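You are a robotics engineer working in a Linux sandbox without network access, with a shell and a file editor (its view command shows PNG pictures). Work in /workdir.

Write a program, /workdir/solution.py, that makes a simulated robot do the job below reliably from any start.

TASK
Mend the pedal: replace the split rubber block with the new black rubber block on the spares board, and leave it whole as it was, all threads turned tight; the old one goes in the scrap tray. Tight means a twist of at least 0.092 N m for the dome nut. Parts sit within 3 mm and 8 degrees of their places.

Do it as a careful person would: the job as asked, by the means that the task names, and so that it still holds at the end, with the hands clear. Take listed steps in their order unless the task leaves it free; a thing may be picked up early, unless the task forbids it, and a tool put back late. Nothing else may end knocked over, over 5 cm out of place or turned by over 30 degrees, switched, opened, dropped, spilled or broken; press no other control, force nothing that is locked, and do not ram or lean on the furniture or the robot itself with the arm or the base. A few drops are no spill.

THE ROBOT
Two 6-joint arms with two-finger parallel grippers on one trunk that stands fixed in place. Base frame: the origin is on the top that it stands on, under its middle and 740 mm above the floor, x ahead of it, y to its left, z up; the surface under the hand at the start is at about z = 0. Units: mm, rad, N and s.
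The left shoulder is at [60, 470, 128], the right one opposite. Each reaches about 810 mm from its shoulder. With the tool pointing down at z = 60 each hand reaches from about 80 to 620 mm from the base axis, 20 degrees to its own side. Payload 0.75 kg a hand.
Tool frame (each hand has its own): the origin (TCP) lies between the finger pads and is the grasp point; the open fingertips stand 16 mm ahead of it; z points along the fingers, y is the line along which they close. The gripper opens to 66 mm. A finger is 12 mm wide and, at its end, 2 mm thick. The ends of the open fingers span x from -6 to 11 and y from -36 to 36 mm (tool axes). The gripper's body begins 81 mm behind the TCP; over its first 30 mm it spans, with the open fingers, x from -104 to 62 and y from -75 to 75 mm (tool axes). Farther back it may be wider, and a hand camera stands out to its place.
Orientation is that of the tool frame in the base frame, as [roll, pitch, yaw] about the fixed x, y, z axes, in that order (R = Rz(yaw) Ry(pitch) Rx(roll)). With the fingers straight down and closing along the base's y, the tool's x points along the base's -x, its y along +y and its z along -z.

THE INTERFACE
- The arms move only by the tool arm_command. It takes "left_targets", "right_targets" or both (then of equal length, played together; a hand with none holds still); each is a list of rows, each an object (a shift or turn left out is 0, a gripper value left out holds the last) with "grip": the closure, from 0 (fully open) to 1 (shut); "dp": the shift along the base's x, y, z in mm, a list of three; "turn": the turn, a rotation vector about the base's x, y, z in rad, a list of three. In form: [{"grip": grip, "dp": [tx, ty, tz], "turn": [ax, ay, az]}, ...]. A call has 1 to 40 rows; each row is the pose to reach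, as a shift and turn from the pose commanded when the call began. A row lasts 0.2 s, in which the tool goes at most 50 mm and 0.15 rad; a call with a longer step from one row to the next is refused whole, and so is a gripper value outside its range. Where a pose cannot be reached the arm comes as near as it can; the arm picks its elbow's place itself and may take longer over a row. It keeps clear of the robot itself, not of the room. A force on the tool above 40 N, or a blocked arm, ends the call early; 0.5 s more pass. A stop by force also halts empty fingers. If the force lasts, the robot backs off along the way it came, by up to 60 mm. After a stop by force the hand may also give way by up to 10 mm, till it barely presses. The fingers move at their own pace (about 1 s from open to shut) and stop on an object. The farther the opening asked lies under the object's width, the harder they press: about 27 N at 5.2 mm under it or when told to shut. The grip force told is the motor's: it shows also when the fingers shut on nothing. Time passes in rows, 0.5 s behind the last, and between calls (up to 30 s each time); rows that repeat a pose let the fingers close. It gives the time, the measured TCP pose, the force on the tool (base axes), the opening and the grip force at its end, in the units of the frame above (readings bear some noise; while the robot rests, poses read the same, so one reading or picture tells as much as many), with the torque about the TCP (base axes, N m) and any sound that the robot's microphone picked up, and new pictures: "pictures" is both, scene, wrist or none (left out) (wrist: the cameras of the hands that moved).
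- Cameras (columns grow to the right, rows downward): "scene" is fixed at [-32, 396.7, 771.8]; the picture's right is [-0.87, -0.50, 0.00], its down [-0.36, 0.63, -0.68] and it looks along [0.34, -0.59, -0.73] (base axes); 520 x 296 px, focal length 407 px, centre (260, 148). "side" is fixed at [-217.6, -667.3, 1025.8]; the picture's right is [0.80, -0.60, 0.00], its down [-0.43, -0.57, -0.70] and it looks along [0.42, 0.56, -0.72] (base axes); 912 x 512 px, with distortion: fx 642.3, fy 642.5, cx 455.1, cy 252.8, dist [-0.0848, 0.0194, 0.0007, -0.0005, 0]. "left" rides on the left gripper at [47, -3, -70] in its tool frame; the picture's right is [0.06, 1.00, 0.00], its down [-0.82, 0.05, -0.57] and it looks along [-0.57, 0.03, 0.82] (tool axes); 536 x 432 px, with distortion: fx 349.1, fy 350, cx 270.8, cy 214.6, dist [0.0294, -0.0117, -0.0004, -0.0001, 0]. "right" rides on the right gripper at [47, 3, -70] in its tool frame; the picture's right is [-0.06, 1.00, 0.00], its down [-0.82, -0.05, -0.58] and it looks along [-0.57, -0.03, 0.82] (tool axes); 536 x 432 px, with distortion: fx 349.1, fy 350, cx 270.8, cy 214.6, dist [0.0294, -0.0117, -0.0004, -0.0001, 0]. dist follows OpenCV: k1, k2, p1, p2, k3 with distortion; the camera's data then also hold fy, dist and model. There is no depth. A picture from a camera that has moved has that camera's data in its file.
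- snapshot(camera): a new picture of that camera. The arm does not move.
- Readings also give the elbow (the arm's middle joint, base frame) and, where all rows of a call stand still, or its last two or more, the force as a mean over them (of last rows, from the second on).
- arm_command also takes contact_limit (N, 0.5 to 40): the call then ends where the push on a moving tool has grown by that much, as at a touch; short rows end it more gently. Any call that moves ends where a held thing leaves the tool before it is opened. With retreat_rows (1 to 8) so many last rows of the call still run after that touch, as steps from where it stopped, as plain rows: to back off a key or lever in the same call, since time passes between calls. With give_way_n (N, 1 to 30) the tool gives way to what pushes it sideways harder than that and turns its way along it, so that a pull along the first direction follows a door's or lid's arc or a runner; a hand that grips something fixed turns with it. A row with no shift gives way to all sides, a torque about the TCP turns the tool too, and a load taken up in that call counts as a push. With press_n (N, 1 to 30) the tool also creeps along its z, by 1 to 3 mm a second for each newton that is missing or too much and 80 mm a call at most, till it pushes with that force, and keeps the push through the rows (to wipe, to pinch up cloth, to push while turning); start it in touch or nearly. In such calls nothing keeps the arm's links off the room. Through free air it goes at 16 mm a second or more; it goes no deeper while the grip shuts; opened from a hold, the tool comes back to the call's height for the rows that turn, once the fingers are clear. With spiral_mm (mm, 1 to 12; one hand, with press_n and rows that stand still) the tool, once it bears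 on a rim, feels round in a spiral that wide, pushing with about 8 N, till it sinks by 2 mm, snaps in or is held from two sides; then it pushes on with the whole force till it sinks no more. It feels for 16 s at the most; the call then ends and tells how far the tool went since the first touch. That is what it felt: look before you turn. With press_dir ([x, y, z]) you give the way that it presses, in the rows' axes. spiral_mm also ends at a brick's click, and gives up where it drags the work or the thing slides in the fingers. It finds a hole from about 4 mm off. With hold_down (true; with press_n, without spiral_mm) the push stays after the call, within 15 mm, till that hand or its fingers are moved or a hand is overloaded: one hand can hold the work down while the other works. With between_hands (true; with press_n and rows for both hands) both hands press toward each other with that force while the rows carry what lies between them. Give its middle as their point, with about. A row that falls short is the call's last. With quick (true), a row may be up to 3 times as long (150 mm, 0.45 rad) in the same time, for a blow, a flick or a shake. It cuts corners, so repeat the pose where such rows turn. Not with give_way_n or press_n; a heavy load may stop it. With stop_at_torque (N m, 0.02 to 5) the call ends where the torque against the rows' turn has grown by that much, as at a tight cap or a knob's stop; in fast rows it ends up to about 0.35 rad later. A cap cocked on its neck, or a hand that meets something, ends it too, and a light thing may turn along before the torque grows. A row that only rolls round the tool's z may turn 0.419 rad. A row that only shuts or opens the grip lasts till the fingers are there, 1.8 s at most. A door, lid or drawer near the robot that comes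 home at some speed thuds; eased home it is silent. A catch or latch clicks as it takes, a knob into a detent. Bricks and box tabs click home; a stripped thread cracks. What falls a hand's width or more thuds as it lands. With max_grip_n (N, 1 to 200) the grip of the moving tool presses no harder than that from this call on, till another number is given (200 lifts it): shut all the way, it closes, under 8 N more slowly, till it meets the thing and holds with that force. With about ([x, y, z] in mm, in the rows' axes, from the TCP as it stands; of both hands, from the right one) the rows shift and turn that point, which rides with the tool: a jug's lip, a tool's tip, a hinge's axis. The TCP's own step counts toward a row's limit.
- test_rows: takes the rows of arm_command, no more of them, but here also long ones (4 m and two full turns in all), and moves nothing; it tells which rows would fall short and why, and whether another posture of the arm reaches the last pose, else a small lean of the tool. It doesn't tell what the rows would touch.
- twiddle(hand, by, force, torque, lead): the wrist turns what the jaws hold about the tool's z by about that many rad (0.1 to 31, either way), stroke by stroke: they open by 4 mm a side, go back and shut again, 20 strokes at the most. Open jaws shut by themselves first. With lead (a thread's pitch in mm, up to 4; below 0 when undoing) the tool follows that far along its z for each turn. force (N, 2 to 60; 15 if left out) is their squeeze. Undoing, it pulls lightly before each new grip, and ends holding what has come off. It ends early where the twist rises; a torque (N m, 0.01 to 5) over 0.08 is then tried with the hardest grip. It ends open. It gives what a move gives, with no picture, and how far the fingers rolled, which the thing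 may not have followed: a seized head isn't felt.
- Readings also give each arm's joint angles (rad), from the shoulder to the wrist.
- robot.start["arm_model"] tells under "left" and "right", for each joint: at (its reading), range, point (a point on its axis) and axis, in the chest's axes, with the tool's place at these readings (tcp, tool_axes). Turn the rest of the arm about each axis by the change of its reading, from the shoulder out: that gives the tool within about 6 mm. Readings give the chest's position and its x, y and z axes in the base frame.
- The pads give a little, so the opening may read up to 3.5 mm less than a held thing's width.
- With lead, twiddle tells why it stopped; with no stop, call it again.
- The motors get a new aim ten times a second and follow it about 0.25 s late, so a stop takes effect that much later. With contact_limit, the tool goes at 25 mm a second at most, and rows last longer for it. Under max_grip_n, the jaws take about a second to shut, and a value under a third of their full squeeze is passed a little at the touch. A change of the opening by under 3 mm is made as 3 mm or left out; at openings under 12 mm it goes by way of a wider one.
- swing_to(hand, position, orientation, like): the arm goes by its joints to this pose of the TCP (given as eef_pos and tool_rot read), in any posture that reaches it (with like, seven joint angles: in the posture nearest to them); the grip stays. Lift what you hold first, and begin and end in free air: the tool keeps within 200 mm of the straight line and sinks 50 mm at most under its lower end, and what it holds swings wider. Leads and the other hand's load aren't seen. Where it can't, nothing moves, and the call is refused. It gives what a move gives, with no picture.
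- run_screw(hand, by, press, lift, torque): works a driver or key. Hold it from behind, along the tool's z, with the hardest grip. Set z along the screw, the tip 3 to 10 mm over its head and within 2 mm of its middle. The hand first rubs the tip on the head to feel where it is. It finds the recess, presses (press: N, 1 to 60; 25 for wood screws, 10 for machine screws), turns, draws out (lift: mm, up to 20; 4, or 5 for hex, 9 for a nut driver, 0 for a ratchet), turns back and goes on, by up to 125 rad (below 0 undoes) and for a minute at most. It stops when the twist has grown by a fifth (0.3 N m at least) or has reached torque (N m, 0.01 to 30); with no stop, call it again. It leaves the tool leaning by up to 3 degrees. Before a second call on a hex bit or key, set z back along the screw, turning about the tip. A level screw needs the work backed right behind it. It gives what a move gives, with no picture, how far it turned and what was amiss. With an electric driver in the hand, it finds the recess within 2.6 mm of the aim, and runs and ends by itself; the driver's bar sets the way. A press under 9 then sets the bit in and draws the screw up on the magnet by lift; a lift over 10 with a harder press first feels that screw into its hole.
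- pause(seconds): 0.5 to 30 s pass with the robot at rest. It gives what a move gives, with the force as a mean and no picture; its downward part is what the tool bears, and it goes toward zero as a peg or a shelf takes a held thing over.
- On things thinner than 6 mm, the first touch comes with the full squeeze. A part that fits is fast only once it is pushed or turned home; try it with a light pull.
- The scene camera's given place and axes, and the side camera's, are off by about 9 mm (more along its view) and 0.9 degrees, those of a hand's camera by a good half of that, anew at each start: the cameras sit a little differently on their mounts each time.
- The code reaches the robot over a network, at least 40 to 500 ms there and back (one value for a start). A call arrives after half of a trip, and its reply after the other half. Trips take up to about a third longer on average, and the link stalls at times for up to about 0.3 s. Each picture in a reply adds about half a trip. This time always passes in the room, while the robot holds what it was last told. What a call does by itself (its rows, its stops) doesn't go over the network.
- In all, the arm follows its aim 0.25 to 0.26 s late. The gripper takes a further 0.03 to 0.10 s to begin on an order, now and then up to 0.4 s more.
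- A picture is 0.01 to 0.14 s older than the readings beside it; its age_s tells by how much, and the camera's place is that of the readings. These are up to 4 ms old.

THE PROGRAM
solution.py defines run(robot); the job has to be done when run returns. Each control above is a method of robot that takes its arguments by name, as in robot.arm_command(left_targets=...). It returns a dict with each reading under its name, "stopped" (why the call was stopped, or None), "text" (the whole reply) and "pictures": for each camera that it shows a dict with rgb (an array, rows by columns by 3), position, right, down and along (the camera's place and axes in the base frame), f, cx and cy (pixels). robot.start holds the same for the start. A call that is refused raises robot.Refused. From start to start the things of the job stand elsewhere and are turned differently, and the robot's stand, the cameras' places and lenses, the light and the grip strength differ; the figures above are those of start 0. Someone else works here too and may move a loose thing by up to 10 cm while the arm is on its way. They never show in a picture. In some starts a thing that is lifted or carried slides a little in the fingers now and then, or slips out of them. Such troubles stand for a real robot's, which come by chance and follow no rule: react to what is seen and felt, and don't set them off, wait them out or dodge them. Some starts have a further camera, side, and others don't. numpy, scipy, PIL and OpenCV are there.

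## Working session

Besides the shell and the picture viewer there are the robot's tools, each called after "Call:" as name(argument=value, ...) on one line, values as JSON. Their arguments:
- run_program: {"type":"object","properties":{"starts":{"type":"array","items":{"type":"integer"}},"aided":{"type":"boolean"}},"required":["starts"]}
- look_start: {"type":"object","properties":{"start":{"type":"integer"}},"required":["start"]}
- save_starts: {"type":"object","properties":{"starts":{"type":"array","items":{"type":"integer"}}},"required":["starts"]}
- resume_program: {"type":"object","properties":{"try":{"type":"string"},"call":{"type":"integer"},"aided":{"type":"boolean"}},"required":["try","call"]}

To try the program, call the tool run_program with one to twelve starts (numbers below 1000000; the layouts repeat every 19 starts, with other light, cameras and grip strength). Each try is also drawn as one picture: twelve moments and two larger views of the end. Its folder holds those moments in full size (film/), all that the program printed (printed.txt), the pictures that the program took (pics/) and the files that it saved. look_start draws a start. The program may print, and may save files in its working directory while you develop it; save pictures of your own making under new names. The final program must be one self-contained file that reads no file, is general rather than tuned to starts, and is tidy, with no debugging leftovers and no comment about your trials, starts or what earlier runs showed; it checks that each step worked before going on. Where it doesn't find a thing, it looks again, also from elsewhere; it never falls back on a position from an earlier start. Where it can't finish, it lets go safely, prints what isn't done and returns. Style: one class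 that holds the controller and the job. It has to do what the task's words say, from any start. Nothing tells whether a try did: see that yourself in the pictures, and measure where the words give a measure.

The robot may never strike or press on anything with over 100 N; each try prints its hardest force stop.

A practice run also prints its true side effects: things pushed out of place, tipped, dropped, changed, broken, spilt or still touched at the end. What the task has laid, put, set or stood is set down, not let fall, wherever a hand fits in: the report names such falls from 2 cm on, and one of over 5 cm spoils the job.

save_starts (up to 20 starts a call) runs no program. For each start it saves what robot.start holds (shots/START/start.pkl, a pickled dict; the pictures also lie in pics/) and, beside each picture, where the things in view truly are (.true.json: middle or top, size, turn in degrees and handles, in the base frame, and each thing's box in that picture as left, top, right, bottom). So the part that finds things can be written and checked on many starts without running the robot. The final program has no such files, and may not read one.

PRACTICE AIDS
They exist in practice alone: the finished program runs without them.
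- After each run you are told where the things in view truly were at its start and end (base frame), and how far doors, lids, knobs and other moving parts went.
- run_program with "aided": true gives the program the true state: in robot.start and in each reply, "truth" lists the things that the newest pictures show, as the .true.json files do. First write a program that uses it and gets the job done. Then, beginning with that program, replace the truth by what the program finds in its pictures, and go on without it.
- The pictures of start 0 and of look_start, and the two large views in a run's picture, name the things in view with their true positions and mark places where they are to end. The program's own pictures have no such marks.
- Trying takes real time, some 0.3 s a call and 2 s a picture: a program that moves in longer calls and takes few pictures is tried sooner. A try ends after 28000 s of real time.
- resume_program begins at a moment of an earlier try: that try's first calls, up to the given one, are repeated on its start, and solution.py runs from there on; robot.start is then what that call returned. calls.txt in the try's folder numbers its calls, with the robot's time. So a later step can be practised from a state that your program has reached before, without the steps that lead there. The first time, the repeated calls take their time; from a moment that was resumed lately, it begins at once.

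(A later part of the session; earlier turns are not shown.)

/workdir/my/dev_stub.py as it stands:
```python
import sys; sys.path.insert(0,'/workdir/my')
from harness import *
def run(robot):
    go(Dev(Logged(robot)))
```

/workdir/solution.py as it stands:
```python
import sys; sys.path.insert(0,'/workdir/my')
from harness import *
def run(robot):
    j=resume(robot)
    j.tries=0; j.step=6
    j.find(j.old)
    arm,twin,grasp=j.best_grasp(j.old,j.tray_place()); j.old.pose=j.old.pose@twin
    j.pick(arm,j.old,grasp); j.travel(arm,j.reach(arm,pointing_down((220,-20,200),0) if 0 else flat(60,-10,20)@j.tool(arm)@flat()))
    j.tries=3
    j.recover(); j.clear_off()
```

Call:
resume_program(try="039_start201", call=221, aided=true)

```text
start 201: the program crashed; ended at 438 s after 4 calls; force stops 0; side effects: none; picture: runs/045_start201/film.png
truly, at the start (base frame, mm): pedal holder middle [131.0, 74.0, 67.0], turned -76.0 degrees; black rubber block middle [122.0, 107.0, 88.0], turned -76.0 degrees; black rubber block middle [224.0, 114.0, 12.0], turned -12.0 degrees; pedal end plate middle [131.0, 74.0, 126.0], turned -76.0 degrees; dome nut middle [122.0, 107.0, 132.0], turned -76.0 degrees; dome nut middle [139.0, 41.0, 132.0], turned -76.0 degrees; split rubber block middle [139.0, 41.0, 88.0], turned -76.0 degrees; scrap tray top [219.0, -108.0, 4.0], turned -76.0 degrees; spares board middle [246.0, 258.0, 16.0], turned -91.0 degrees; folded blue shorts middle [311.0, -410.0, 24.0], turned -89.0 degrees; pedal leaflet middle [475.0, 98.0, 133.0], turned -94.0 degrees; folded blue shorts middle [317.0, -404.0, 8.0], turned -91.0 degrees; folded orange t-shirt middle [310.0, 507.0, 31.0], turned -89.0 degrees; folded orange t-shirt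 middle [318.0, 512.0, 10.0], turned -91.0 degrees; blue shorts middle [572.0, 466.0, 34.0], its own corners (two of the hem, then the upper outer ends) [[523.0, 475.0, 1.0], [530.0, 356.0, 1.0], [638.0, 344.0, 4.0], [664.0, 493.0, 3.0]], the middle of its top edge [592.0, 388.0, 1.0], 18% lying open; orange t-shirt middle [584.0, -305.0, 35.0], its own corners (two of the hem, then the upper outer ends) [[503.0, -300.0, 2.0], [579.0, -282.0, 1.0], [600.0, -403.0, 1.0], [523.0, -232.0, 3.0]], the middle of its top edge [676.0, -357.0, 2.0], 17% lying open
truly, at the end (base frame, mm): pedal holder middle [131.0, 74.0, 67.0], turned -76.0 degrees; black rubber block middle [122.0, 107.0, 88.0], turned -76.0 degrees; black rubber block middle [224.0, 114.0, 12.0], turned -12.0 degrees; pedal end plate middle [89.0, 282.0, 6.0], turned -135.0 degrees; dome nut middle [313.0, 25.0, 8.0], turned -89.0 degrees; dome nut middle [109.0, 241.0, 8.0], turned -106.0 degrees; split rubber block middle [139.0, 41.0, 88.0], turned -76.0 degrees; scrap tray top [219.0, -108.0, 4.0], turned -76.0 degrees; scrap tray middle [219.0, -108.0, 15.0], turned -76.0 degrees; folded blue shorts middle [311.0, -410.0, 24.0], turned -89.0 degrees; pedal leaflet middle [475.0, 98.0, 133.0], turned -94.0 degrees; folded blue shorts middle [317.0, -404.0, 8.0], turned -91.0 degrees; spares board middle [246.0, 258.0, 16.0], turned -91.0 degrees; orange t-shirt middle [584.0, -305.0, 35.0], its own corners (two of the hem, then the upper outer ends) [[503.0, -300.0, 2.0], [579.0, -282.0, 1.0], [600.0, -403.0, 1.0], [523.0, -232.0, 3.0]], the middle of its top edge [676.0, -357.0, 2.0], 17% lying open
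Traceback (most recent call last):
  File "solution.py", line 8, in run
    j.pick(arm,j.old,grasp); j.travel(arm,j.reach(arm,pointing_down((220,-20,200),0) if 0 else flat(60,-10,20)@j.tool(arm)@flat()))
    ~~~~~~^^^^^^^^^^^^^^^^^
  File "/workdir/my/job.py", line 765, in pick
    self.come_to(arm, thing, lambda: self.where(thing) @ grasp, thing.hold.opening)
    ~~~~~~~~~~~~^^^^^^^^^^^^^^^^^^^^^^^^^^^^^^^^^^^^^^^^^^^^^^^^^^^^^^^^^^^^^^^^^^^
  File "/workdir/my/job.py", line 750, in come_to
    self.see(self.look(arm), thing)
    ~~~~~~~~^^^^^^^^^^^^^^^^^^^^^^^
  File "/workdir/my/job.py", line 509, in see
    self.see_pedal(view)
    ~~~~~~~~~~~~~~^^^^^^
  File "/workdir/my/job.py", line 431, in see_pedal
    raise RuntimeError('the pedal is not where it was')
RuntimeError: the pedal is not where it was
```

```bash
tail -12 /workdir/runs/045_start201/log.txt | cut -c1-300
```

```text
    go [ 0.62  0.41  4.21 -0.14 -0.19 -0.19] lag [ -0. -33.   3.   6.  -7.  -7.]
#224 arm l r1  t 437.4 p [218.8, 8.8, 156.3] F [1.1, -0.3, -1.1] Tz 0.0 w 40.0 g 0.0 q6 0.276 
    go [-0.2  -0.63  1.37 -0.37 -0.12  0.07] lag [ -1. -36.  -7.   6.  -4.   1.]
#225 snapshot {'camera': 'left'}
    OFF holder pedal [131.0, 74.0, 67.0] yaw -76.0 tilt 0 err [-66.7  51.7   0.1]
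    OFF end plate table [89.0, 282.0, 6.0] yaw -135.0 tilt 0 err [-10.3   2.8   1.3]
    OFF first dome nut table [109.0, 241.0, 8.0] yaw -106.0 tilt 0 err [-11.1   1.7   0.3]
    OFF split block pedal [139.0, 41.0, 88.0] yaw -76.0 tilt 0 err [-76.2  47.8   0.2]
    OFF sound block pedal [122.0, 107.0, 88.0] yaw -76.0 tilt 0 err [-58.   55.6   0.1]
    OFF new block table [224.0, 114.0, 12.0] yaw -12.0 tilt 90 err [-9.9  4.7  0.4]
    OFF scrap tray table [219.0, -108.0, 15.0] yaw -76.0 tilt 0 err [ 53.6 -77.3   0. ]
    pedal 0.04 249 [-2.08  1.67  0.42 -0.07 -0.09  2.16]
```

```bash
cd /workdir; rm -rf runs/043_start201/st runs/044_start201/st runs/045_start201/st; sed -i "s/j=resume(robot)/j=restore('039_start201',6,robot)/" solution.py
```

```text
(no output)
```

Call:
resume_program(try="039_start201", call=221, aided=true)

```text
start 201: the program ran to its end; ended at 480 s after 26 calls; force stops 0; side effects: none; picture: runs/046_start201/film.png
truly, at the start (base frame, mm): pedal holder middle [131.0, 74.0, 67.0], turned -76.0 degrees; black rubber block middle [122.0, 107.0, 88.0], turned -76.0 degrees; black rubber block middle [224.0, 114.0, 12.0], turned -12.0 degrees; pedal end plate middle [131.0, 74.0, 126.0], turned -76.0 degrees; dome nut middle [122.0, 107.0, 132.0], turned -76.0 degrees; dome nut middle [139.0, 41.0, 132.0], turned -76.0 degrees; split rubber block middle [139.0, 41.0, 88.0], turned -76.0 degrees; scrap tray top [219.0, -108.0, 4.0], turned -76.0 degrees; spares board middle [246.0, 258.0, 16.0], turned -91.0 degrees; folded blue shorts middle [311.0, -410.0, 24.0], turned -89.0 degrees; pedal leaflet middle [475.0, 98.0, 133.0], turned -94.0 degrees; folded blue shorts middle [317.0, -404.0, 8.0], turned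 -91.0 degrees; folded orange t-shirt middle [310.0, 507.0, 31.0], turned -89.0 degrees; folded orange t-shirt middle [318.0, 512.0, 10.0], turned -91.0 degrees; blue shorts middle [572.0, 466.0, 34.0], its own corners (two of the hem, then the upper outer ends) [[523.0, 475.0, 1.0], [530.0, 356.0, 1.0], [638.0, 344.0, 4.0], [664.0, 493.0, 3.0]], the middle of its top edge [592.0, 388.0, 1.0], 18% lying open; orange t-shirt middle [584.0, -305.0, 35.0], its own corners (two of the hem, then the upper outer ends) [[503.0, -300.0, 2.0], [579.0, -282.0, 1.0], [600.0, -403.0, 1.0], [523.0, -232.0, 3.0]], the middle of its top edge [676.0, -357.0, 2.0], 17% lying open
truly, at the end (base frame, mm): pedal holder middle [131.0, 74.0, 67.0], turned -76.0 degrees; black rubber block middle [122.0, 107.0, 88.0], turned -76.0 degrees; black rubber block middle [224.0, 114.0, 12.0], turned -12.0 degrees; pedal end plate middle [89.0, 282.0, 6.0], turned -135.0 degrees; dome nut middle [313.0, 25.0, 8.0], turned -89.0 degrees; dome nut middle [109.0, 241.0, 8.0], turned -106.0 degrees; split rubber block middle [225.0, 47.0, 12.0], turned -64.0 degrees; scrap tray top [219.0, -108.0, 4.0], turned -76.0 degrees; folded blue shorts middle [311.0, -410.0, 24.0], turned -89.0 degrees; folded orange t-shirt middle [310.0, 507.0, 31.0], turned -89.0 degrees; folded blue shorts middle [317.0, -404.0, 8.0], turned -91.0 degrees; folded orange t-shirt middle [318.0, 512.0, 10.0], turned -91.0 degrees; spares board middle [246.0, 258.0, 16.0], turned -91.0 degrees; orange t-shirt middle [584.0, -305.0, 35.0], its own corners (two of the hem, then the upper outer ends) [[503.0, -300.0, 2.0], [579.0, -282.0, 1.0], [600.0, -403.0, 1.0], [523.0, -232.0, 3.0]], the middle of its top edge [676.0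, -357.0, 2.0], 17% lying open; blue shorts middle [572.0, 466.0, 34.0], its own corners (two of the hem, then the upper outer ends) [[523.0, 475.0, 1.0], [530.0, 356.0, 1.0], [638.0, 344.0, 4.0], [664.0, 493.0, 3.0]], the middle of its top edge [592.0, 388.0, 1.0], 18% lying open; scrap tray middle [219.0, -108.0, 15.0], turned -76.0 degrees
```

```bash
tail -12 /workdir/runs/046_start201/log.txt | cut -c1-300
```

```text
    pedal 0.49 524 [ 0.01 -0.03 -0.24 -0.03  0.06  0.08]
#237 arm r r1  t 453.6 p [139.3, 38.2, 114.8] F [0.1, -1.3, 0.5] Tz 0.01 w 22.2 g 32.5 q6 -0.426 
#238 arm r r16  t 457.4 p [139.3, 39.5, 204.6] F [-0.9, -7.6, -3.4] Tz 0.01 w 22.2 g 32.6 q6 -0.431 
#239 arm r r7  t 459.4 p [197.6, 30.6, 226.0] F [-0.7, -2.0, -1.4] Tz 0.0 w 22.2 g 33.4 q6 -0.545 
#240 pause {'seconds': 0.5}
#241 arm l r1  t 461.4 p [281.0, 410.0, 296.7] F [1.2, -0.6, 0.2] Tz 0.02 w 49.9 g 0.0 q6 0.037 
#242 swi l r0  t 462.2 p [281.0, 410.0, 296.7] F [0.4, -0.2, 2.0] Tz -0.03 w 49.9 g 0.1 q6 0.037 
#243 swi r r0  t 463.0 p [197.9, 31.4, 221.9] F [0.2, -1.7, 0.1] Tz -0.03 w 22.2 g 33.4 q6 -0.545 
#244 arm r r33 {'contact_limit': 15} t 469.6 p [197.7, 29.1, 94.1] F [-1.8, -4.3, -1.7] Tz -0.01 w 22.2 g 33.0 q6 -0.541 !! stopped in row 27 (right hand): the force on the tool changed by as much as was asked; the commanded pose now lies on the row's line, as far along as the tool got
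#245 arm r r1  t 470.9 p [198.8, 30.4, 103.9] F [-1.3, -5.4, -1.0] Tz 0.0 w 40.3 g 0.1 q6 -0.541 
#246 arm r r5  t 472.5 p [200.0, 35.9, 148.1] F [-1.7, -5.6, -1.7] Tz 0.03 w 40.3 g 0.1 q6 -0.539 
#247 arm r r32  t 479.5 p [299.4, -391.2, 301.4] F [2.6, 0.6, 0.9] Tz -0.01 w 40.3 g 0.2 q6 -0.033 
```

```bash
cd /workdir; rm -rf runs/046_start201/st; cp my/dev_stub.py solution.py; cp my/job.py my/old/job_047.py; cp my/core.py my/old/core_047.py; df -h /workdir | tail -1
```

```text
/dev/vda        252G  7.6G   74G  10% /
```

Call:
run_program(starts=[300,301,302,303,304,305,306,307,308,309])

```text
start 300: the program ran to its end; ended at 1048 s after 477 calls; force stops 0; side effects: none; picture: runs/047_start300/film.png
truly, at the start (base frame, mm): pedal holder middle [282.0, -81.0, 67.0], turned -101.0 degrees; black rubber block middle [289.0, -47.0, 88.0], turned -101.0 degrees; black rubber block middle [299.0, 66.0, 45.0], turned -24.0 degrees; pedal end plate middle [282.0, -81.0, 126.0], turned -101.0 degrees; dome nut middle [289.0, -47.0, 132.0], turned -101.0 degrees; dome nut middle [276.0, -114.0, 132.0], turned -101.0 degrees; split rubber block middle [276.0, -114.0, 88.0], turned -101.0 degrees; scrap tray top [258.0, -265.0, 4.0], turned -84.0 degrees; spares board middle [267.0, 117.0, 16.0], turned -75.0 degrees; scrap tray middle [258.0, -265.0, 15.0], turned -84.0 degrees; pedal leaflet middle [526.0, -61.0, 133.0], turned -91.0 degrees; folded blue shorts middle [361.0, -560.0, 24.0], turned -89.0 degrees; folded blue shorts middle [367.0, -554.0, 8.0], turned -91.0 degrees; folded orange t-shirt middle [359.0, 357.0, 31.0], turned -89.0 degrees; folded orange t-shirt middle [368.0, 362.0, 10.0], turned -91.0 degrees; orange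 t-shirt middle [634.0, -455.0, 35.0], its own corners (two of the hem, then the upper outer ends) [[554.0, -450.0, 2.0], [629.0, -432.0, 1.0], [651.0, -553.0, 1.0], [573.0, -382.0, 3.0]], the middle of its top edge [726.0, -507.0, 2.0], 17% lying open
truly, at the end (base frame, mm): pedal holder middle [283.0, -81.0, 67.0], turned -101.0 degrees; black rubber block middle [289.0, -48.0, 88.0], turned -101.0 degrees; black rubber block middle [276.0, -115.0, 88.0], turned -11.0 degrees; pedal end plate middle [283.0, -82.0, 126.0], turned -101.0 degrees; dome nut middle [289.0, -48.0, 132.0], turned -38.0 degrees; dome nut middle [276.0, -115.0, 132.0], turned 179.0 degrees; split rubber block middle [258.0, -267.0, 37.0], turned -129.0 degrees; scrap tray top [258.0, -265.0, 4.0], turned -84.0 degrees; folded orange t-shirt middle [359.0, 357.0, 31.0], turned -89.0 degrees; folded orange t-shirt middle [368.0, 362.0, 10.0], turned -91.0 degrees; folded blue shorts middle [361.0, -560.0, 24.0], turned -89.0 degrees; scrap tray middle [258.0, -265.0, 15.0], turned -84.0 degrees; folded blue shorts middle [367.0, -554.0, 8.0], turned -91.0 degrees; spares board middle [267.0, 117.0, 16.0], turned -75.0 degrees; blue shorts middle [622.0, 317.0, 34.0], its own corners (two of the hem, then the upper outer ends) [[573.0, 325.0, 1.0], [580.0, 206.0, 1.0], [687.0, 195.0, 4.0], [713.0, 343.0, 3.0]], the middle of its top edge [642.0, 238.0, 1.0], 18% lying open; orange t-shirt middle [634.0, -455.0, 35.0], its own corners (two of the hem, then the upper outer ends) [[554.0, -450.0, 2.0], [629.0, -432.0, 1.0], [651.0, -553.0, 1.0], [573.0, -382.0, 3.0]], the middle of its top edge [726.0, -507.0, 2.0], 17% lying open
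The second dome nut is tight at about 0.26 N m.
The first dome nut is tight at about 0.19 N m.
The pedal is mended.

start 301: the program ran to its end; ended at 982 s after 553 calls; force stops 0; side effects: none; picture: runs/047_start301/film.png
truly, at the start (base frame, mm): pedal holder middle [139.0, 115.0, 67.0], turned -120.0 degrees; black rubber block middle [157.0, 144.0, 88.0], turned -120.0 degrees; black rubber block middle [322.0, 344.0, 33.0], turned -40.0 degrees; pedal end plate middle [139.0, 115.0, 126.0], turned -120.0 degrees; dome nut middle [157.0, 144.0, 132.0], turned -120.0 degrees; dome nut middle [122.0, 85.0, 132.0], turned -120.0 degrees; split rubber block middle [122.0, 85.0, 88.0], turned -120.0 degrees; scrap tray top [196.0, -78.0, 4.0], turned -78.0 degrees; folded orange t-shirt middle [310.0, 557.0, 31.0], turned -89.0 degrees; folded blue shorts middle [311.0, -360.0, 24.0], turned -89.0 degrees; folded orange t-shirt middle [318.0, 562.0, 10.0], turned -91.0 degrees; blue shorts middle [572.0, 516.0, 34.0], its own corners (two of the hem, then the upper outer ends) [[523.0, 525.0, 1.0], [530.0, 406.0, 1.0], [638.0, 394.0, 4.0], [664.0, 543.0, 3.0]], the middle of its top edge [592.0, 438.0, 1.0], 18% lying open; folded blue shorts middle [317.0, -354.0, 8.0], turned -91.0 degrees; spares board middle [220.0, 308.0, 16.0], turned -90.0 degrees; pedal leaflet middle [479.0, 105.0, 133.0], turned -84.0 degrees
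truly, at the end (base frame, mm): pedal holder middle [139.0, 115.0, 67.0], turned -120.0 degrees; black rubber block middle [156.0, 144.0, 88.0], turned -121.0 degrees; black rubber block middle [121.0, 85.0, 88.0], turned 150.0 degrees; pedal end plate middle [138.0, 114.0, 126.0], turned -121.0 degrees; dome nut middle [157.0, 144.0, 132.0], turned -81.0 degrees; dome nut middle [122.0, 85.0, 132.0], turned 106.0 degrees; split rubber block middle [196.0, -77.0, 37.0], turned 102.0 degrees; scrap tray top [196.0, -78.0, 4.0], turned -78.0 degrees; folded blue shorts middle [311.0, -360.0, 24.0], turned -89.0 degrees; folded blue shorts middle [317.0, -354.0, 8.0], turned -91.0 degrees; folded orange t-shirt middle [310.0, 557.0, 31.0], turned -89.0 degrees; spares board middle [220.0, 308.0, 16.0], turned -90.0 degrees; folded orange t-shirt middle [318.0, 562.0, 10.0], turned -91.0 degrees; blue shorts middle [572.0, 516.0, 34.0], its own corners (two of the hem, then the upper outer ends) [[523.0, 525.0, 1.0], [530.0, 406.0, 1.0], [638.0, 394.0, 4.0], [664.0, 543.0, 3.0]], the middle of its top edge [592.0, 438.0, 1.0], 18% lying open; pedal leaflet middle [479.0, 105.0, 133.0], turned -84.0 degrees; orange t-shirt middle [584.0, -255.0, 35.0], its own corners (two of the hem, then the upper outer ends) [[503.0, -250.0, 2.0], [579.0, -232.0, 1.0], [600.0, -353.0, 1.0], [523.0, -182.0, 3.0]], the middle of its top edge [676.0, -307.0, 2.0], 17% lying open
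The second dome nut is tight at about 0.26 N m.
The first dome nut is tight at about 0.22 N m.
The pedal is mended.

start 302: the program ran to its end; ended at 1080 s after 518 calls; force stops 0; side effects: none; picture: runs/047_start302/film.png
truly, at the start (base frame, mm): pedal holder middle [348.0, 9.0, 67.0], turned -79.0 degrees; black rubber block middle [342.0, 43.0, 88.0], turned -79.0 degrees; black rubber block middle [282.0, 145.0, 45.0], turned 86.0 degrees; pedal end plate middle [348.0, 9.0, 126.0], turned -79.0 degrees; dome nut middle [342.0, 43.0, 132.0], turned -79.0 degrees; dome nut middle [354.0, -24.0, 132.0], turned -79.0 degrees; split rubber block middle [354.0, -24.0, 88.0], turned -79.0 degrees; scrap tray top [263.0, -171.0, 4.0], turned -104.0 degrees; spares board middle [282.0, 221.0, 16.0], turned -97.0 degrees; scrap tray middle [263.0, -171.0, 15.0], turned -104.0 degrees; pedal leaflet middle [554.0, -2.0, 133.0], turned -91.0 degrees; folded blue shorts middle [361.0, -460.0, 24.0], turned -89.0 degrees; folded orange t-shirt middle [359.0, 457.0, 31.0], turned -89.0 degrees
truly, at the end (base frame, mm): pedal holder middle [348.0, 9.0, 67.0], turned -80.0 degrees; black rubber block middle [342.0, 42.0, 88.0], turned -80.0 degrees; black rubber block middle [353.0, -25.0, 88.0], turned -79.0 degrees; pedal end plate middle [347.0, 8.0, 126.0], turned -80.0 degrees; dome nut middle [342.0, 42.0, 132.0], turned -112.0 degrees; dome nut middle [354.0, -25.0, 132.0], turned -92.0 degrees; split rubber block middle [260.0, -173.0, 37.0], turned 31.0 degrees; scrap tray top [263.0, -171.0, 4.0], turned -104.0 degrees; folded orange t-shirt middle [359.0, 457.0, 31.0], turned -89.0 degrees; folded blue shorts middle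 [361.0, -460.0, 24.0], turned -89.0 degrees; folded blue shorts middle [367.0, -454.0, 8.0], turned -91.0 degrees; folded orange t-shirt middle [368.0, 462.0, 10.0], turned -91.0 degrees; spares board middle [282.0, 221.0, 16.0], turned -97.0 degrees; scrap tray middle [263.0, -171.0, 15.0], turned -104.0 degrees; blue shorts middle [622.0, 417.0, 34.0], its own corners (two of the hem, then the upper outer ends) [[573.0, 425.0, 1.0], [580.0, 306.0, 1.0], [687.0, 295.0, 4.0], [713.0, 443.0, 3.0]], the middle of its top edge [642.0, 338.0, 1.0], 18% lying open; orange t-shirt middle [634.0, -355.0, 35.0], its own corners (two of the hem, then the upper outer ends) [[553.0, -350.0, 2.0], [629.0, -332.0, 1.0], [650.0, -453.0, 1.0], [573.0, -282.0, 3.0]], the middle of its top edge [726.0, -407.0, 2.0], 17% lying open
The second dome nut is tight at about 0.24 N m.
The first dome nut is tight at about 0.19 N m.
The pedal is mended.

start 303: the program ran to its end; ended at 1201 s after 608 calls; force stops 0; side effects: none; picture: runs/047_start303/film.png
truly, at the start (base frame, mm): pedal holder middle [360.0, 34.0, 67.0], turned -87.0 degrees; black rubber block middle [358.0, 68.0, 88.0], turned -87.0 degrees; black rubber block middle [315.0, 190.0, 45.0], turned -128.0 degrees; pedal end plate middle [360.0, 34.0, 126.0], turned -87.0 degrees; dome nut middle [358.0, 68.0, 132.0], turned -87.0 degrees; dome nut middle [362.0, 0.0, 132.0], turned -87.0 degrees; split rubber block middle [362.0, 0.0, 88.0], turned -87.0 degrees; scrap tray top [245.0, -137.0, 4.0], turned -92.0 degrees; scrap tray middle [245.0, -137.0, 15.0], turned -92.0 degrees; spares board middle [268.0, 223.0, 16.0], turned -84.0 degrees; pedal leaflet middle [542.0, 20.0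, 133.0], turned -89.0 degrees; folded orange t-shirt middle [360.0, 457.0, 31.0], turned -89.0 degrees; folded orange t-shirt middle [368.0, 462.0, 10.0], turned -91.0 degrees; folded blue shorts middle [361.0, -460.0, 24.0], turned -89.0 degrees; folded blue shorts middle [367.0, -454.0, 8.0], turned -91.0 degrees
truly, at the end (base frame, mm): pedal holder middle [360.0, 34.0, 67.0], turned -87.0 degrees; black rubber block middle [358.0, 67.0, 88.0], turned -87.0 degrees; black rubber block middle [362.0, -1.0, 88.0], turned 3.0 degrees; pedal end plate middle [360.0, 33.0, 126.0], turned -86.0 degrees; dome nut middle [359.0, 67.0, 132.0], turned 170.0 degrees; dome nut middle [362.0, 0.0, 132.0], turned 92.0 degrees; split rubber block middle [243.0, -136.0, 37.0], turned 44.0 degrees; scrap tray top [245.0, -136.0, 4.0], turned -92.0 degrees; folded orange t-shirt middle [360.0, 457.0, 31.0], turned -89.0 degrees; folded blue shorts middle [361.0, -460.0, 24.0], turned -89.0 degrees; folded blue shorts middle [367.0, -454.0, 8.0], turned -91.0 degrees; folded orange t-shirt middle [368.0, 462.0, 10.0], turned -91.0 degrees; spares board middle [268.0, 223.0, 16.0], turned -84.0 degrees; scrap tray middle [245.0, -136.0, 15.0], turned -92.0 degrees; orange t-shirt middle [634.0, -355.0, 35.0], its own corners (two of the hem, then the upper outer ends) [[553.0, -350.0, 2.0], [629.0, -332.0, 1.0], [650.0, -453.0, 1.0], [573.0, -282.0, 3.0]], the middle of its top edge [726.0, -407.0, 2.0], 17% lying open; blue shorts middle [622.0, 416.0, 34.0], its own corners (two of the hem, then the upper outer ends) [[573.0, 425.0, 1.0], [580.0, 306.0, 1.0], [688.0, 294.0, 4.0], [714.0, 443.0, 3.0]], the middle of its top edge [642.0, 338.0, 1.0], 18% lying open
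The second dome nut is tight at about 0.23 N m.
The first dome nut is tight at about 0.19 N m.
The pedal is mended.

start 304: the program ran to its end; ended at 913 s after 518 calls; force stops 0; side effects: none; picture: runs/047_start304/film.png
truly, at the start (base frame, mm): pedal holder middle [328.0, 15.0, 67.0], turned -75.0 degrees; black rubber block middle [319.0, 48.0, 88.0], turned -75.0 degrees; black rubber block middle [365.0, 123.0, 33.0], turned -129.0 degrees; pedal end plate middle [328.0, 15.0, 126.0], turned -75.0 degrees; dome nut middle [319.0, 48.0, 132.0], turned -75.0 degrees; dome nut middle [337.0, -18.0, 132.0], turned -75.0 degrees; split rubber block middle [337.0, -18.0, 88.0], turned -75.0 degrees; scrap tray top [281.0, -191.0, 4.0], turned -92.0 degrees; scrap tray middle [281.0, -191.0, 15.0], turned -92.0 degrees; spares board middle [252.0, 207.0, 16.0], turned -88.0 degrees; pedal leaflet middle [537.0, -6.0, 133.0], turned -87.0 degrees; folded orange t-shirt middle [359.0, 457.0, 31.0], turned -89.0 degrees; folded blue shorts middle [361.0, -460.0, 24.0], turned -89.0 degrees; folded blue shorts middle [367.0, -454.0, 8.0], turned -91.0 degrees
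truly, at the end (base frame, mm): pedal holder middle [328.0, 15.0, 67.0], turned -75.0 degrees; black rubber block middle [319.0, 48.0, 88.0], turned -75.0 degrees; black rubber block middle [337.0, -18.0, 88.0], turned -74.0 degrees; pedal end plate middle [328.0, 14.0, 126.0], turned -75.0 degrees; dome nut middle [319.0, 48.0, 132.0], turned -69.0 degrees; dome nut middle [337.0, -18.0, 132.0], turned -86.0 degrees; split rubber block middle [279.0, -195.0, 37.0], turned 42.0 degrees; scrap tray top [281.0, -191.0, 4.0], turned -92.0 degrees; folded orange t-shirt middle [359.0, 457.0, 31.0], turned -89.0 degrees; folded blue shorts middle [361.0, -460.0, 24.0], turned -89.0 degrees; folded blue shorts middle [367.0, -454.0, 8.0], turned -91.0 degrees; folded orange t-shirt middle [368.0, 462.0, 10.0], turned -91.0 degrees; spares board middle [252.0, 207.0, 16.0], turned -88.0 degrees; scrap tray middle [281.0, -191.0, 15.0], turned -92.0 degrees; blue shorts middle [622.0, 417.0, 34.0], its own corners (two of the hem, then the upper outer ends) [[573.0, 425.0, 1.0], [580.0, 306.0, 1.0], [687.0, 295.0, 4.0], [713.0, 443.0, 3.0]], the middle of its top edge [642.0, 338.0, 1.0], 18% lying open; orange t-shirt middle [634.0, -355.0, 35.0], its own corners (two of the hem, then the upper outer ends) [[553.0, -350.0, 2.0], [629.0, -332.0, 1.0], [650.0, -453.0, 1.0], [573.0, -282.0, 3.0]], the middle of its top edge [726.0, -407.0, 2.0], 17% lying open
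The second dome nut is tight at about 0.18 N m.
The first dome nut is tight at about 0.17 N m.
The pedal is mended.

start 305: the program ran to its end; ended at 1005 s after 540 calls; force stops 0; side effects: none; picture: runs/047_start305/film.png
truly, at the start (base frame, mm): pedal holder middle [182.0, 14.0, 67.0], turned -64.0 degrees; black rubber block middle [167.0, 45.0, 88.0], turned -64.0 degrees; black rubber block middle [385.0, 148.0, 33.0], turned -15.0 degrees; pedal end plate middle [182.0, 14.0, 126.0], turned -64.0 degrees; dome nut middle [167.0, 45.0, 132.0], turned -64.0 degrees; dome nut middle [197.0, -16.0, 132.0], turned -64.0 degrees; split rubber block middle [197.0, -16.0, 88.0], turned -64.0 degrees; scrap tray top [272.0, -174.0, 4.0], turned -100.0 degrees; scrap tray middle [272.0, -174.0, 15.0], turned -100.0 degrees; spares board middle [277.0, 220.0, 16.0], turned -85.0 degrees; pedal leaflet middle [534.0, 38.0, 133.0], turned -93.0 degrees; folded blue shorts middle [361.0, -460.0, 24.0], turned -89.0 degrees; folded blue shorts middle [367.0, -454.0, 8.0], turned -91.0 degrees
truly, at the end (base frame, mm): pedal holder middle [182.0, 14.0, 67.0], turned -64.0 degrees; black rubber block middle [167.0, 45.0, 88.0], turned -65.0 degrees; black rubber block middle [197.0, -17.0, 88.0], turned 26.0 degrees; pedal end plate middle [182.0, 13.0, 126.0], turned -64.0 degrees; dome nut middle [167.0, 45.0, 132.0], turned 40.0 degrees; dome nut middle [197.0, -16.0, 132.0], turned -68.0 degrees; split rubber block middle [271.0, -175.0, 37.0], turned -145.0 degrees; scrap tray top [273.0, -174.0, 4.0], turned -100.0 degrees; folded orange t-shirt middle [360.0, 457.0, 31.0], turned -89.0 degrees; folded blue shorts middle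 [361.0, -460.0, 24.0], turned -89.0 degrees; folded blue shorts middle [367.0, -454.0, 8.0], turned -91.0 degrees; folded orange t-shirt middle [368.0, 462.0, 10.0], turned -91.0 degrees; spares board middle [277.0, 220.0, 16.0], turned -85.0 degrees; scrap tray middle [273.0, -174.0, 15.0], turned -100.0 degrees; blue shorts middle [622.0, 416.0, 34.0], its own corners (two of the hem, then the upper outer ends) [[573.0, 425.0, 1.0], [580.0, 306.0, 1.0], [688.0, 294.0, 4.0], [714.0, 443.0, 3.0]], the middle of its top edge [642.0, 338.0, 1.0], 18% lying open; orange t-shirt middle [634.0, -355.0, 35.0], its own corners (two of the hem, then the upper outer ends) [[553.0, -350.0, 2.0], [629.0, -332.0, 1.0], [650.0, -453.0, 1.0], [573.0, -282.0, 3.0]], the middle of its top edge [726.0, -407.0, 2.0], 17% lying open
Trouble: the end plate is not where it was.
The second dome nut is tight at about 0.25 N m.
The first dome nut is tight at about 0.28 N m.
The pedal is mended.

start 306: the program ran to its end; ended at 916 s after 537 calls; force stops 0; side effects: none; picture: runs/047_start306/film.png
truly, at the start (base frame, mm): pedal holder middle [347.0, -36.0, 67.0], turned -113.0 degrees; black rubber block middle [360.0, -5.0, 88.0], turned -113.0 degrees; black rubber block middle [226.0, 148.0, 45.0], turned 156.0 degrees; pedal end plate middle [347.0, -36.0, 126.0], turned -113.0 degrees; dome nut middle [360.0, -5.0, 132.0], turned -113.0 degrees; dome nut middle [334.0, -67.0, 132.0], turned -113.0 degrees; split rubber block middle [334.0, -67.0, 88.0], turned -113.0 degrees; scrap tray top [257.0, -227.0, 4.0], turned -101.0 degrees; scrap tray middle [257.0, -227.0, 15.0], turned -101.0 degrees; spares board middle [260.0, 159.0, 16.0],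 turned -95.0 degrees; pedal leaflet middle [550.0, -23.0, 133.0], turned -90.0 degrees; folded blue shorts middle [361.0, -510.0, 24.0], turned -89.0 degrees; folded blue shorts middle [367.0, -504.0, 8.0], turned -91.0 degrees; folded orange t-shirt middle [360.0, 407.0, 31.0], turned -89.0 degrees
truly, at the end (base frame, mm): pedal holder middle [347.0, -37.0, 67.0], turned -113.0 degrees; black rubber block middle [361.0, -5.0, 88.0], turned -111.0 degrees; black rubber block middle [333.0, -68.0, 88.0], turned 156.0 degrees; pedal end plate middle [347.0, -36.0, 126.0], turned -113.0 degrees; dome nut middle [361.0, -5.0, 132.0], turned -128.0 degrees; dome nut middle [334.0, -68.0, 132.0], turned 8.0 degrees; split rubber block middle [256.0, -226.0, 37.0], turned -147.0 degrees; scrap tray top [257.0, -227.0, 4.0], turned -101.0 degrees; folded orange t-shirt middle [360.0, 407.0, 31.0], turned -89.0 degrees; folded blue shorts middle [361.0, -510.0, 24.0], turned -89.0 degrees; folded orange t-shirt middle [368.0, 412.0, 10.0], turned -91.0 degrees; folded blue shorts middle [367.0, -504.0, 8.0], turned -91.0 degrees; scrap tray middle [257.0, -227.0, 15.0], turned -101.0 degrees; spares board middle [260.0, 159.0, 16.0], turned -95.0 degrees; orange t-shirt middle [634.0, -405.0, 35.0], its own corners (two of the hem, then the upper outer ends) [[553.0, -400.0, 2.0], [629.0, -382.0, 1.0], [650.0, -503.0, 1.0], [573.0, -332.0, 3.0]], the middle of its top edge [726.0, -457.0, 2.0], 17% lying open; blue shorts middle [622.0, 366.0, 34.0], its own corners (two of the hem, then the upper outer ends) [[573.0, 375.0, 1.0], [580.0, 256.0, 1.0], [688.0, 244.0, 4.0], [714.0, 393.0, 3.0]], the middle of its top edge [642.0, 288.0, 1.0], 18% lying open
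The second dome nut is tight at about 0.16 N m.
The first dome nut is tight at about 0.23 N m.
The pedal is mended.

start 307: the program ran to its end; ended at 1105 s after 527 calls; force stops 0; side effects: none; picture: runs/047_start307/film.png
truly, at the start (base frame, mm): pedal holder middle [337.0, 12.0, 67.0], turned -89.0 degrees; black rubber block middle [336.0, 46.0, 88.0], turned -89.0 degrees; black rubber block middle [207.0, 70.0, 33.0], turned -92.0 degrees; pedal end plate middle [337.0, 12.0, 126.0], turned -89.0 degrees; dome nut middle [336.0, 46.0, 132.0], turned -89.0 degrees; dome nut middle [337.0, -22.0, 132.0], turned -89.0 degrees; split rubber block middle [337.0, -22.0, 88.0], turned -89.0 degrees; scrap tray top [250.0, -177.0, 4.0], turned -121.0 degrees; scrap tray middle [250.0, -177.0, 15.0], turned -121.0 degrees; spares board middle [248.0, 198.0, 16.0], turned -83.0 degrees; pedal leaflet middle [541.0, 5.0, 133.0], turned -91.0 degrees; folded blue shorts middle [361.0, -460.0, 24.0], turned -89.0 degrees; folded blue shorts middle [367.0, -454.0, 8.0], turned -91.0 degrees; orange t-shirt middle [634.0, -355.0, 35.0], its own corners (two of the hem, then the upper outer ends) [[553.0, -350.0, 2.0], [629.0, -332.0, 1.0], [650.0, -453.0, 1.0], [573.0, -282.0, 3.0]], the middle of its top edge [726.0, -407.0, 2.0], 17% lying open
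truly, at the end (base frame, mm): pedal holder middle [337.0, 12.0, 67.0], turned -89.0 degrees; black rubber block middle [336.0, 46.0, 88.0], turned -90.0 degrees; black rubber block middle [337.0, -23.0, 88.0], turned -89.0 degrees; pedal end plate middle [336.0, 11.0, 126.0], turned -89.0 degrees; dome nut middle [337.0, 46.0, 132.0], turned 98.0 degrees; dome nut middle [337.0, -22.0, 132.0], turned -96.0 degrees; split rubber block middle [249.0, -175.0, 37.0], turned -166.0 degrees; scrap tray top [250.0, -177.0, 4.0], turned -121.0 degrees; folded orange t-shirt middle [359.0, 457.0, 31.0], turned -89.0 degrees; folded blue shorts middle [361.0, -460.0, 24.0], turned -89.0 degrees; folded orange t-shirt middle [368.0, 462.0, 10.0], turned -91.0 degrees; folded blue shorts middle [367.0, -454.0, 8.0], turned -91.0 degrees; spares board middle [248.0, 198.0, 16.0], turned -83.0 degrees; scrap tray middle [250.0, -177.0, 15.0], turned -121.0 degrees; blue shorts middle [622.0, 417.0, 34.0], its own corners (two of the hem, then the upper outer ends) [[573.0, 425.0, 1.0], [580.0, 306.0, 1.0], [687.0, 295.0, 4.0], [713.0, 443.0, 3.0]], the middle of its top edge [642.0, 338.0, 1.0], 18% lying open; orange t-shirt middle [634.0, -355.0, 35.0], its own corners (two of the hem, then the upper outer ends) [[553.0, -350.0, 2.0], [629.0, -332.0, 1.0], [650.0, -453.0, 1.0], [573.0, -282.0, 3.0]], the middle of its top edge [726.0, -407.0, 2.0], 17% lying open
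The second dome nut is tight at about 0.18 N m.
The first dome nut is tight at about 0.18 N m.
The pedal is mended.

start 308: the program ran to its end; ended at 821 s after 474 calls; force stops 0; side effects: none; picture: runs/047_start308/film.png
truly, at the start (base frame, mm): pedal holder middle [243.0, 34.0, 67.0], turned -91.0 degrees; black rubber block middle [243.0, 68.0, 88.0], turned -91.0 degrees; black rubber block middle [364.0, 129.0, 33.0], turned 45.0 degrees; pedal end plate middle [243.0, 34.0, 126.0], turned -91.0 degrees; dome nut middle [243.0, 68.0, 132.0], turned -91.0 degrees; dome nut middle [242.0, 0.0, 132.0], turned -91.0 degrees; split rubber block middle [242.0, 0.0, 88.0], turned -91.0 degrees; scrap tray top [290.0, -138.0, 4.0], turned -80.0 degrees; scrap tray middle [290.0, -138.0, 15.0], turned -80.0 degrees; spares board middle [243.0, 216.0, 16.0], turned -83.0 degrees; pedal leaflet middle [538.0, -8.0, 133.0], turned -82.0 degrees; folded orange t-shirt middle [359.0, 457.0, 31.0], turned -89.0 degrees; folded orange t-shirt middle [368.0, 462.0, 10.0], turned -91.0 degrees
truly, at the end (base frame, mm): pedal holder middle [243.0, 34.0, 67.0], turned -91.0 degrees; black rubber block middle [243.0, 68.0, 88.0], turned -91.0 degrees; black rubber block middle [243.0, 0.0, 88.0], turned 89.0 degrees; pedal end plate middle [242.0, 35.0, 126.0], turned -90.0 degrees; dome nut middle [243.0, 68.0, 132.0], turned 155.0 degrees; dome nut middle [242.0, 0.0, 132.0], turned -96.0 degrees; split rubber block middle [289.0, -139.0, 37.0], turned -127.0 degrees; scrap tray top [290.0, -138.0, 4.0], turned -80.0 degrees; folded orange t-shirt middle [359.0, 457.0, 31.0], turned -89.0 degrees; folded blue shorts middle [361.0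, -460.0, 24.0], turned -89.0 degrees; folded blue shorts middle [367.0, -454.0, 8.0], turned -91.0 degrees; folded orange t-shirt middle [368.0, 462.0, 10.0], turned -91.0 degrees; spares board middle [243.0, 216.0, 16.0], turned -83.0 degrees; scrap tray middle [290.0, -138.0, 15.0], turned -80.0 degrees; blue shorts middle [622.0, 417.0, 34.0], its own corners (two of the hem, then the upper outer ends) [[573.0, 425.0, 1.0], [580.0, 306.0, 1.0], [687.0, 295.0, 4.0], [713.0, 443.0, 3.0]], the middle of its top edge [642.0, 338.0, 1.0], 18% lying open; orange t-shirt middle [634.0, -355.0, 35.0], its own corners (two of the hem, then the upper outer ends) [[553.0, -350.0, 2.0], [629.0, -332.0, 1.0], [650.0, -453.0, 1.0], [573.0, -282.0, 3.0]], the middle of its top edge [726.0, -407.0, 2.0], 17% lying open
The second dome nut is tight at about 0.19 N m.
The first dome nut is tight at about 0.16 N m.
The pedal is mended.

start 309: the program ran to its end; ended at 920 s after 494 calls; force stops 0; side effects: none; picture: runs/047_start309/film.png
truly, at the start (base frame, mm): pedal holder middle [361.0, 63.0, 67.0], turned -105.0 degrees; black rubber block middle [369.0, 96.0, 88.0], turned -105.0 degrees; black rubber block middle [224.0, 13.0, 33.0], turned 48.0 degrees; pedal end plate middle [361.0, 63.0, 126.0], turned -105.0 degrees; dome nut middle [369.0, 96.0, 132.0], turned -105.0 degrees; dome nut middle [352.0, 30.0, 132.0], turned -105.0 degrees; split rubber block middle [352.0, 30.0, 88.0], turned -105.0 degrees; scrap tray top [293.0, -118.0, 4.0], turned -74.0 degrees; scrap tray middle [293.0, -118.0, 15.0], turned -74.0 degrees; spares board middle [264.0, 261.0, 16.0], turned -84.0 degrees; pedal leaflet middle [545.0, 76.0, 133.0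], turned -89.0 degrees; folded blue shorts middle [361.0, -410.0, 24.0], turned -89.0 degrees; folded blue shorts middle [367.0, -404.0, 8.0], turned -91.0 degrees; folded orange t-shirt middle [359.0, 507.0, 31.0], turned -89.0 degrees
truly, at the end (base frame, mm): pedal holder middle [361.0, 63.0, 67.0], turned -105.0 degrees; black rubber block middle [369.0, 96.0, 88.0], turned -105.0 degrees; black rubber block middle [352.0, 31.0, 88.0], turned -15.0 degrees; pedal end plate middle [361.0, 63.0, 126.0], turned -105.0 degrees; dome nut middle [369.0, 96.0, 132.0], turned 13.0 degrees; dome nut middle [352.0, 30.0, 132.0], turned -96.0 degrees; split rubber block middle [284.0, -91.0, 37.0], turned -29.0 degrees; scrap tray top [293.0, -118.0, 4.0], turned -74.0 degrees; folded blue shorts middle [361.0, -410.0, 24.0], turned -89.0 degrees; folded blue shorts middle [367.0, -404.0, 8.0], turned -91.0 degrees; folded orange t-shirt middle [359.0, 507.0, 31.0], turned -89.0 degrees; folded orange t-shirt middle [368.0, 512.0, 10.0], turned -91.0 degrees; spares board middle [264.0, 261.0, 16.0], turned -84.0 degrees; scrap tray middle [293.0, -118.0, 15.0], turned -74.0 degrees; blue shorts middle [622.0, 467.0, 34.0], its own corners (two of the hem, then the upper outer ends) [[573.0, 475.0, 1.0], [580.0, 356.0, 1.0], [687.0, 345.0, 4.0], [713.0, 493.0, 3.0]], the middle of its top edge [642.0, 388.0, 1.0], 18% lying open; orange t-shirt middle [634.0, -305.0, 35.0], its own corners (two of the hem, then the upper outer ends) [[553.0, -300.0, 2.0], [629.0, -282.0, 1.0], [650.0, -403.0, 1.0], [573.0, -232.0, 3.0]], the middle of its top edge [726.0, -357.0, 2.0], 17% lying open
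The second dome nut is tight at about 0.16 N m.
Trouble: the first dome nut is not where it was.
The first dome nut is tight at about 0.20 N m.
The pedal is mended.
```

View /workdir/runs/047_start300/film.png

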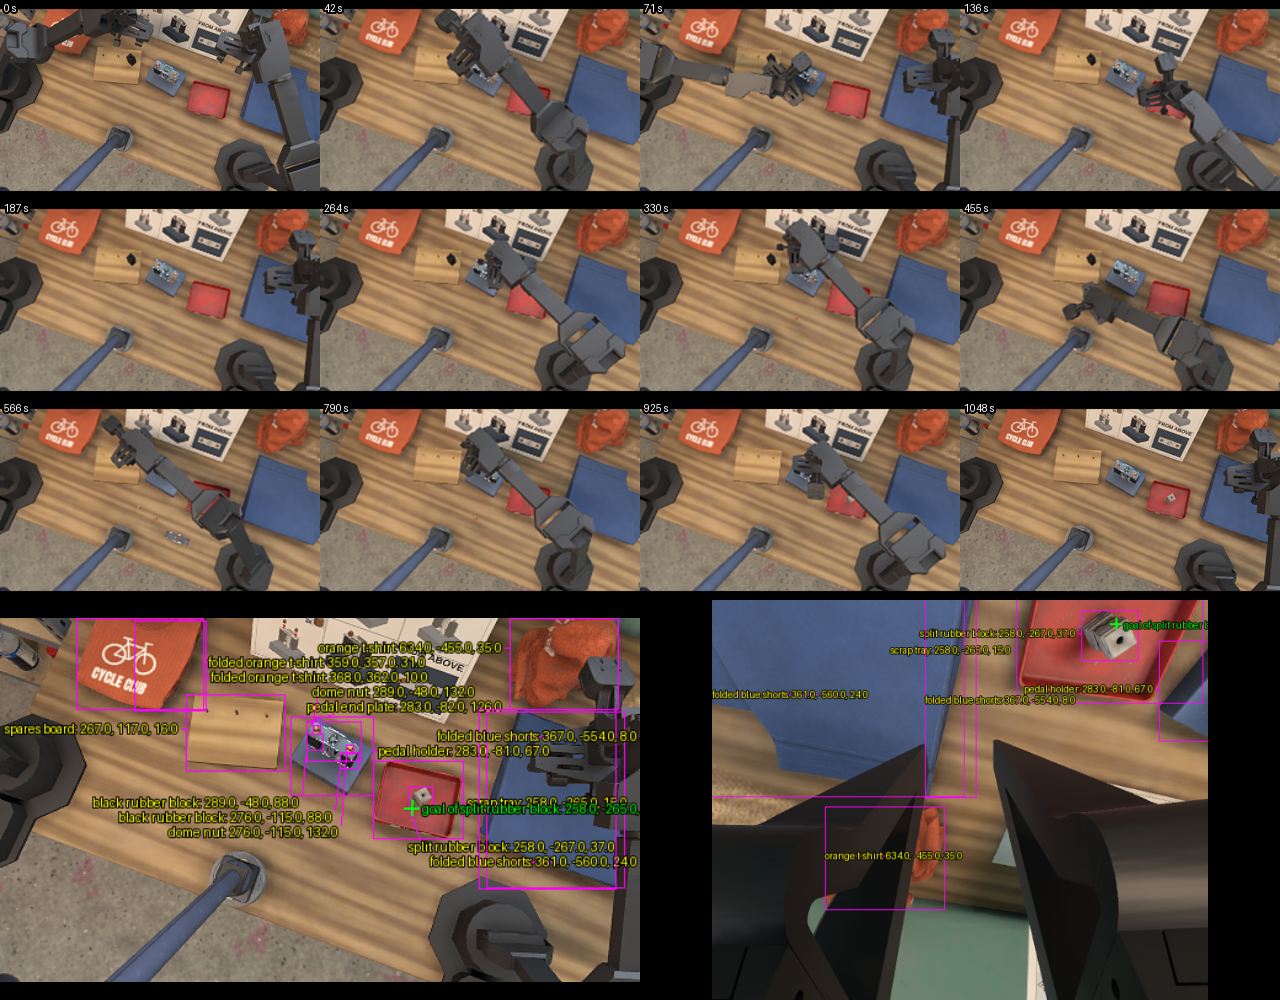

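```bash
cd /workdir/my && grep -n "^STEP\|snapshot" ../runs/047_start300/log.txt | awk '/STEP 7/,/STEP 9/' | tr '\n' ' ' | sed "s/snapshot {'camera': //g" | cut -c1-1500; cat t40.py; grep -h "TROUBLE" -B12 ../runs/047_start305/log.txt ../runs/047_start309/log.txt | cut -c1-200
```

```text
420:STEP 7 put_on ['new block'] after call 229 t 555.7 427:#233 'right'} 433:#236 'right'} 443:#241 'right'} 450:#246 'right'} 456:#249 'right'} 467:#254 'right'} 478:#260 'right'} 481:STEP 8 put_on ['end plate'] after call 260 t 608.9 486:#263 'right'} 492:#266 'right'} 496:#268 'right'} 504:#274 'right'} 516:#279 'right'} 528:#284 'right'} 538:#288 'right'} 548:#293 'right'} 551:STEP 9 fasten ['second dome nut'] after call 293 t 665.4 
from harness import *
import sys
ims=[]
for a in sys.argv[1:]:
    run,ns=a.split(':')
    for n in map(int,ns.split(',')):
        j,v=view(run,n)
        ims.append(draw(v,[],sc=.75,txt=f'{run[-3:]} {n}',gamma=1))
save(grid(ims,4))
#256 arm l r1  t 512.4 p [197.9, -12.3, 109.4] F [-1.1, 0.8, -0.2] Tz 0.01 w 40.4 g 0.0 q6 0.154 
#257 arm l r5  t 514.0 p [197.8, -11.4, 135.3] F [-0.5, -0.4, -3.7] Tz 0.0 w 40.4 g 0.0 q6 0.148 
#258 snapshot {'camera': 'left'}
    pedal 0.57 216 [-0.24 -0.27 -0.9   0.36  0.01  0.  ]
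    fit new block 0.86 103 0.89 [ 0.4   0.01  0.51 -0.41 -0.06 -0.66] 1.0
STEP 8 put_on ['end plate'] after call 258 t 514.0
    grasp end plate left [ 0. -0.  0.] [ 0.   0.  19.2]
#259 arm l r33  t 521.7 p [333.9, 58.4, 75.1] F [0.6, -0.4, 1.5] Tz -0.03 w 40.4 g 0.1 q6 -2.187 
#260 arm l r1  t 522.6 p [332.1, 58.5, 65.5] F [1.4, -1.4, 2.1] Tz -0.02 w 40.4 g 0.0 q6 -2.197 
    go [0.32 0.23 1.16 0.01 0.04 0.31] lag [-4.  2. -7.  4. -1.  1.]
#261 snapshot {'camera': 'left'}
    fit end plate 0.01 194 0.0 [ 0.27  0.4  -0.05  0.   -0.    0.02] 1.0
    TROUBLE the end plate is not where it was
--
#391 arm l r1  t 735.0 p [239.3, 103.4, 65.8] F [-1.2, 3.5, -0.3] Tz -0.02 w 21.6 g 0.1 q6 -0.456 
    go [ 1.24 -0.03  2.34 -0.42  0.01 -0.06] lag [ -3.  21. -15.   9.   5.  15.]
#392 arm l r1  t 735.9 p [240.9, 103.1, 68.1] F [0.0, 0.4, -1.9] Tz -0.03 w 21.6 g 0.2 q6 -0.463 
    go [-0.31  0.27  0.05 -0.09  0.01  0.  ] lag [  2. -14. -14.   3.   3.  23.]
#393 snapshot {'camera': 'left'}
    fit first dome nut 0.55 64 0.88 [-0.09  0.42 -0.21 -0.04  0.01  0.04] 1.0
#394 arm l r2  t 737.5 p [240.6, 103.7, 46.4] F [0.0, -0.8, 1.1] Tz 0.02 w 21.6 g 0.0 q6 -0.468 
    go [ 0.    0.21 -3.4   0.29 -0.02  0.12] lag [ 1. 27. -2.  6. -8. 19.]
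#395 arm l r1  t 738.4 p [240.9, 103.8, 42.4] F [0.5, -0.8, 1.8] Tz -0.01 w 21.6 g 0.1 q6 -0.461 
    go [-0.32  0.12  0.6   0.41  0.1  -0.27] lag [-2. 30. -5. 12.  2. 13.]
#396 snapshot {'camera': 'left'}
    fit first dome nut 0.01 69 0.0 [-5.73  0.74  0.01 -0.   -0.   -0.53] 1.0
    TROUBLE the first dome nut is not where it was
```

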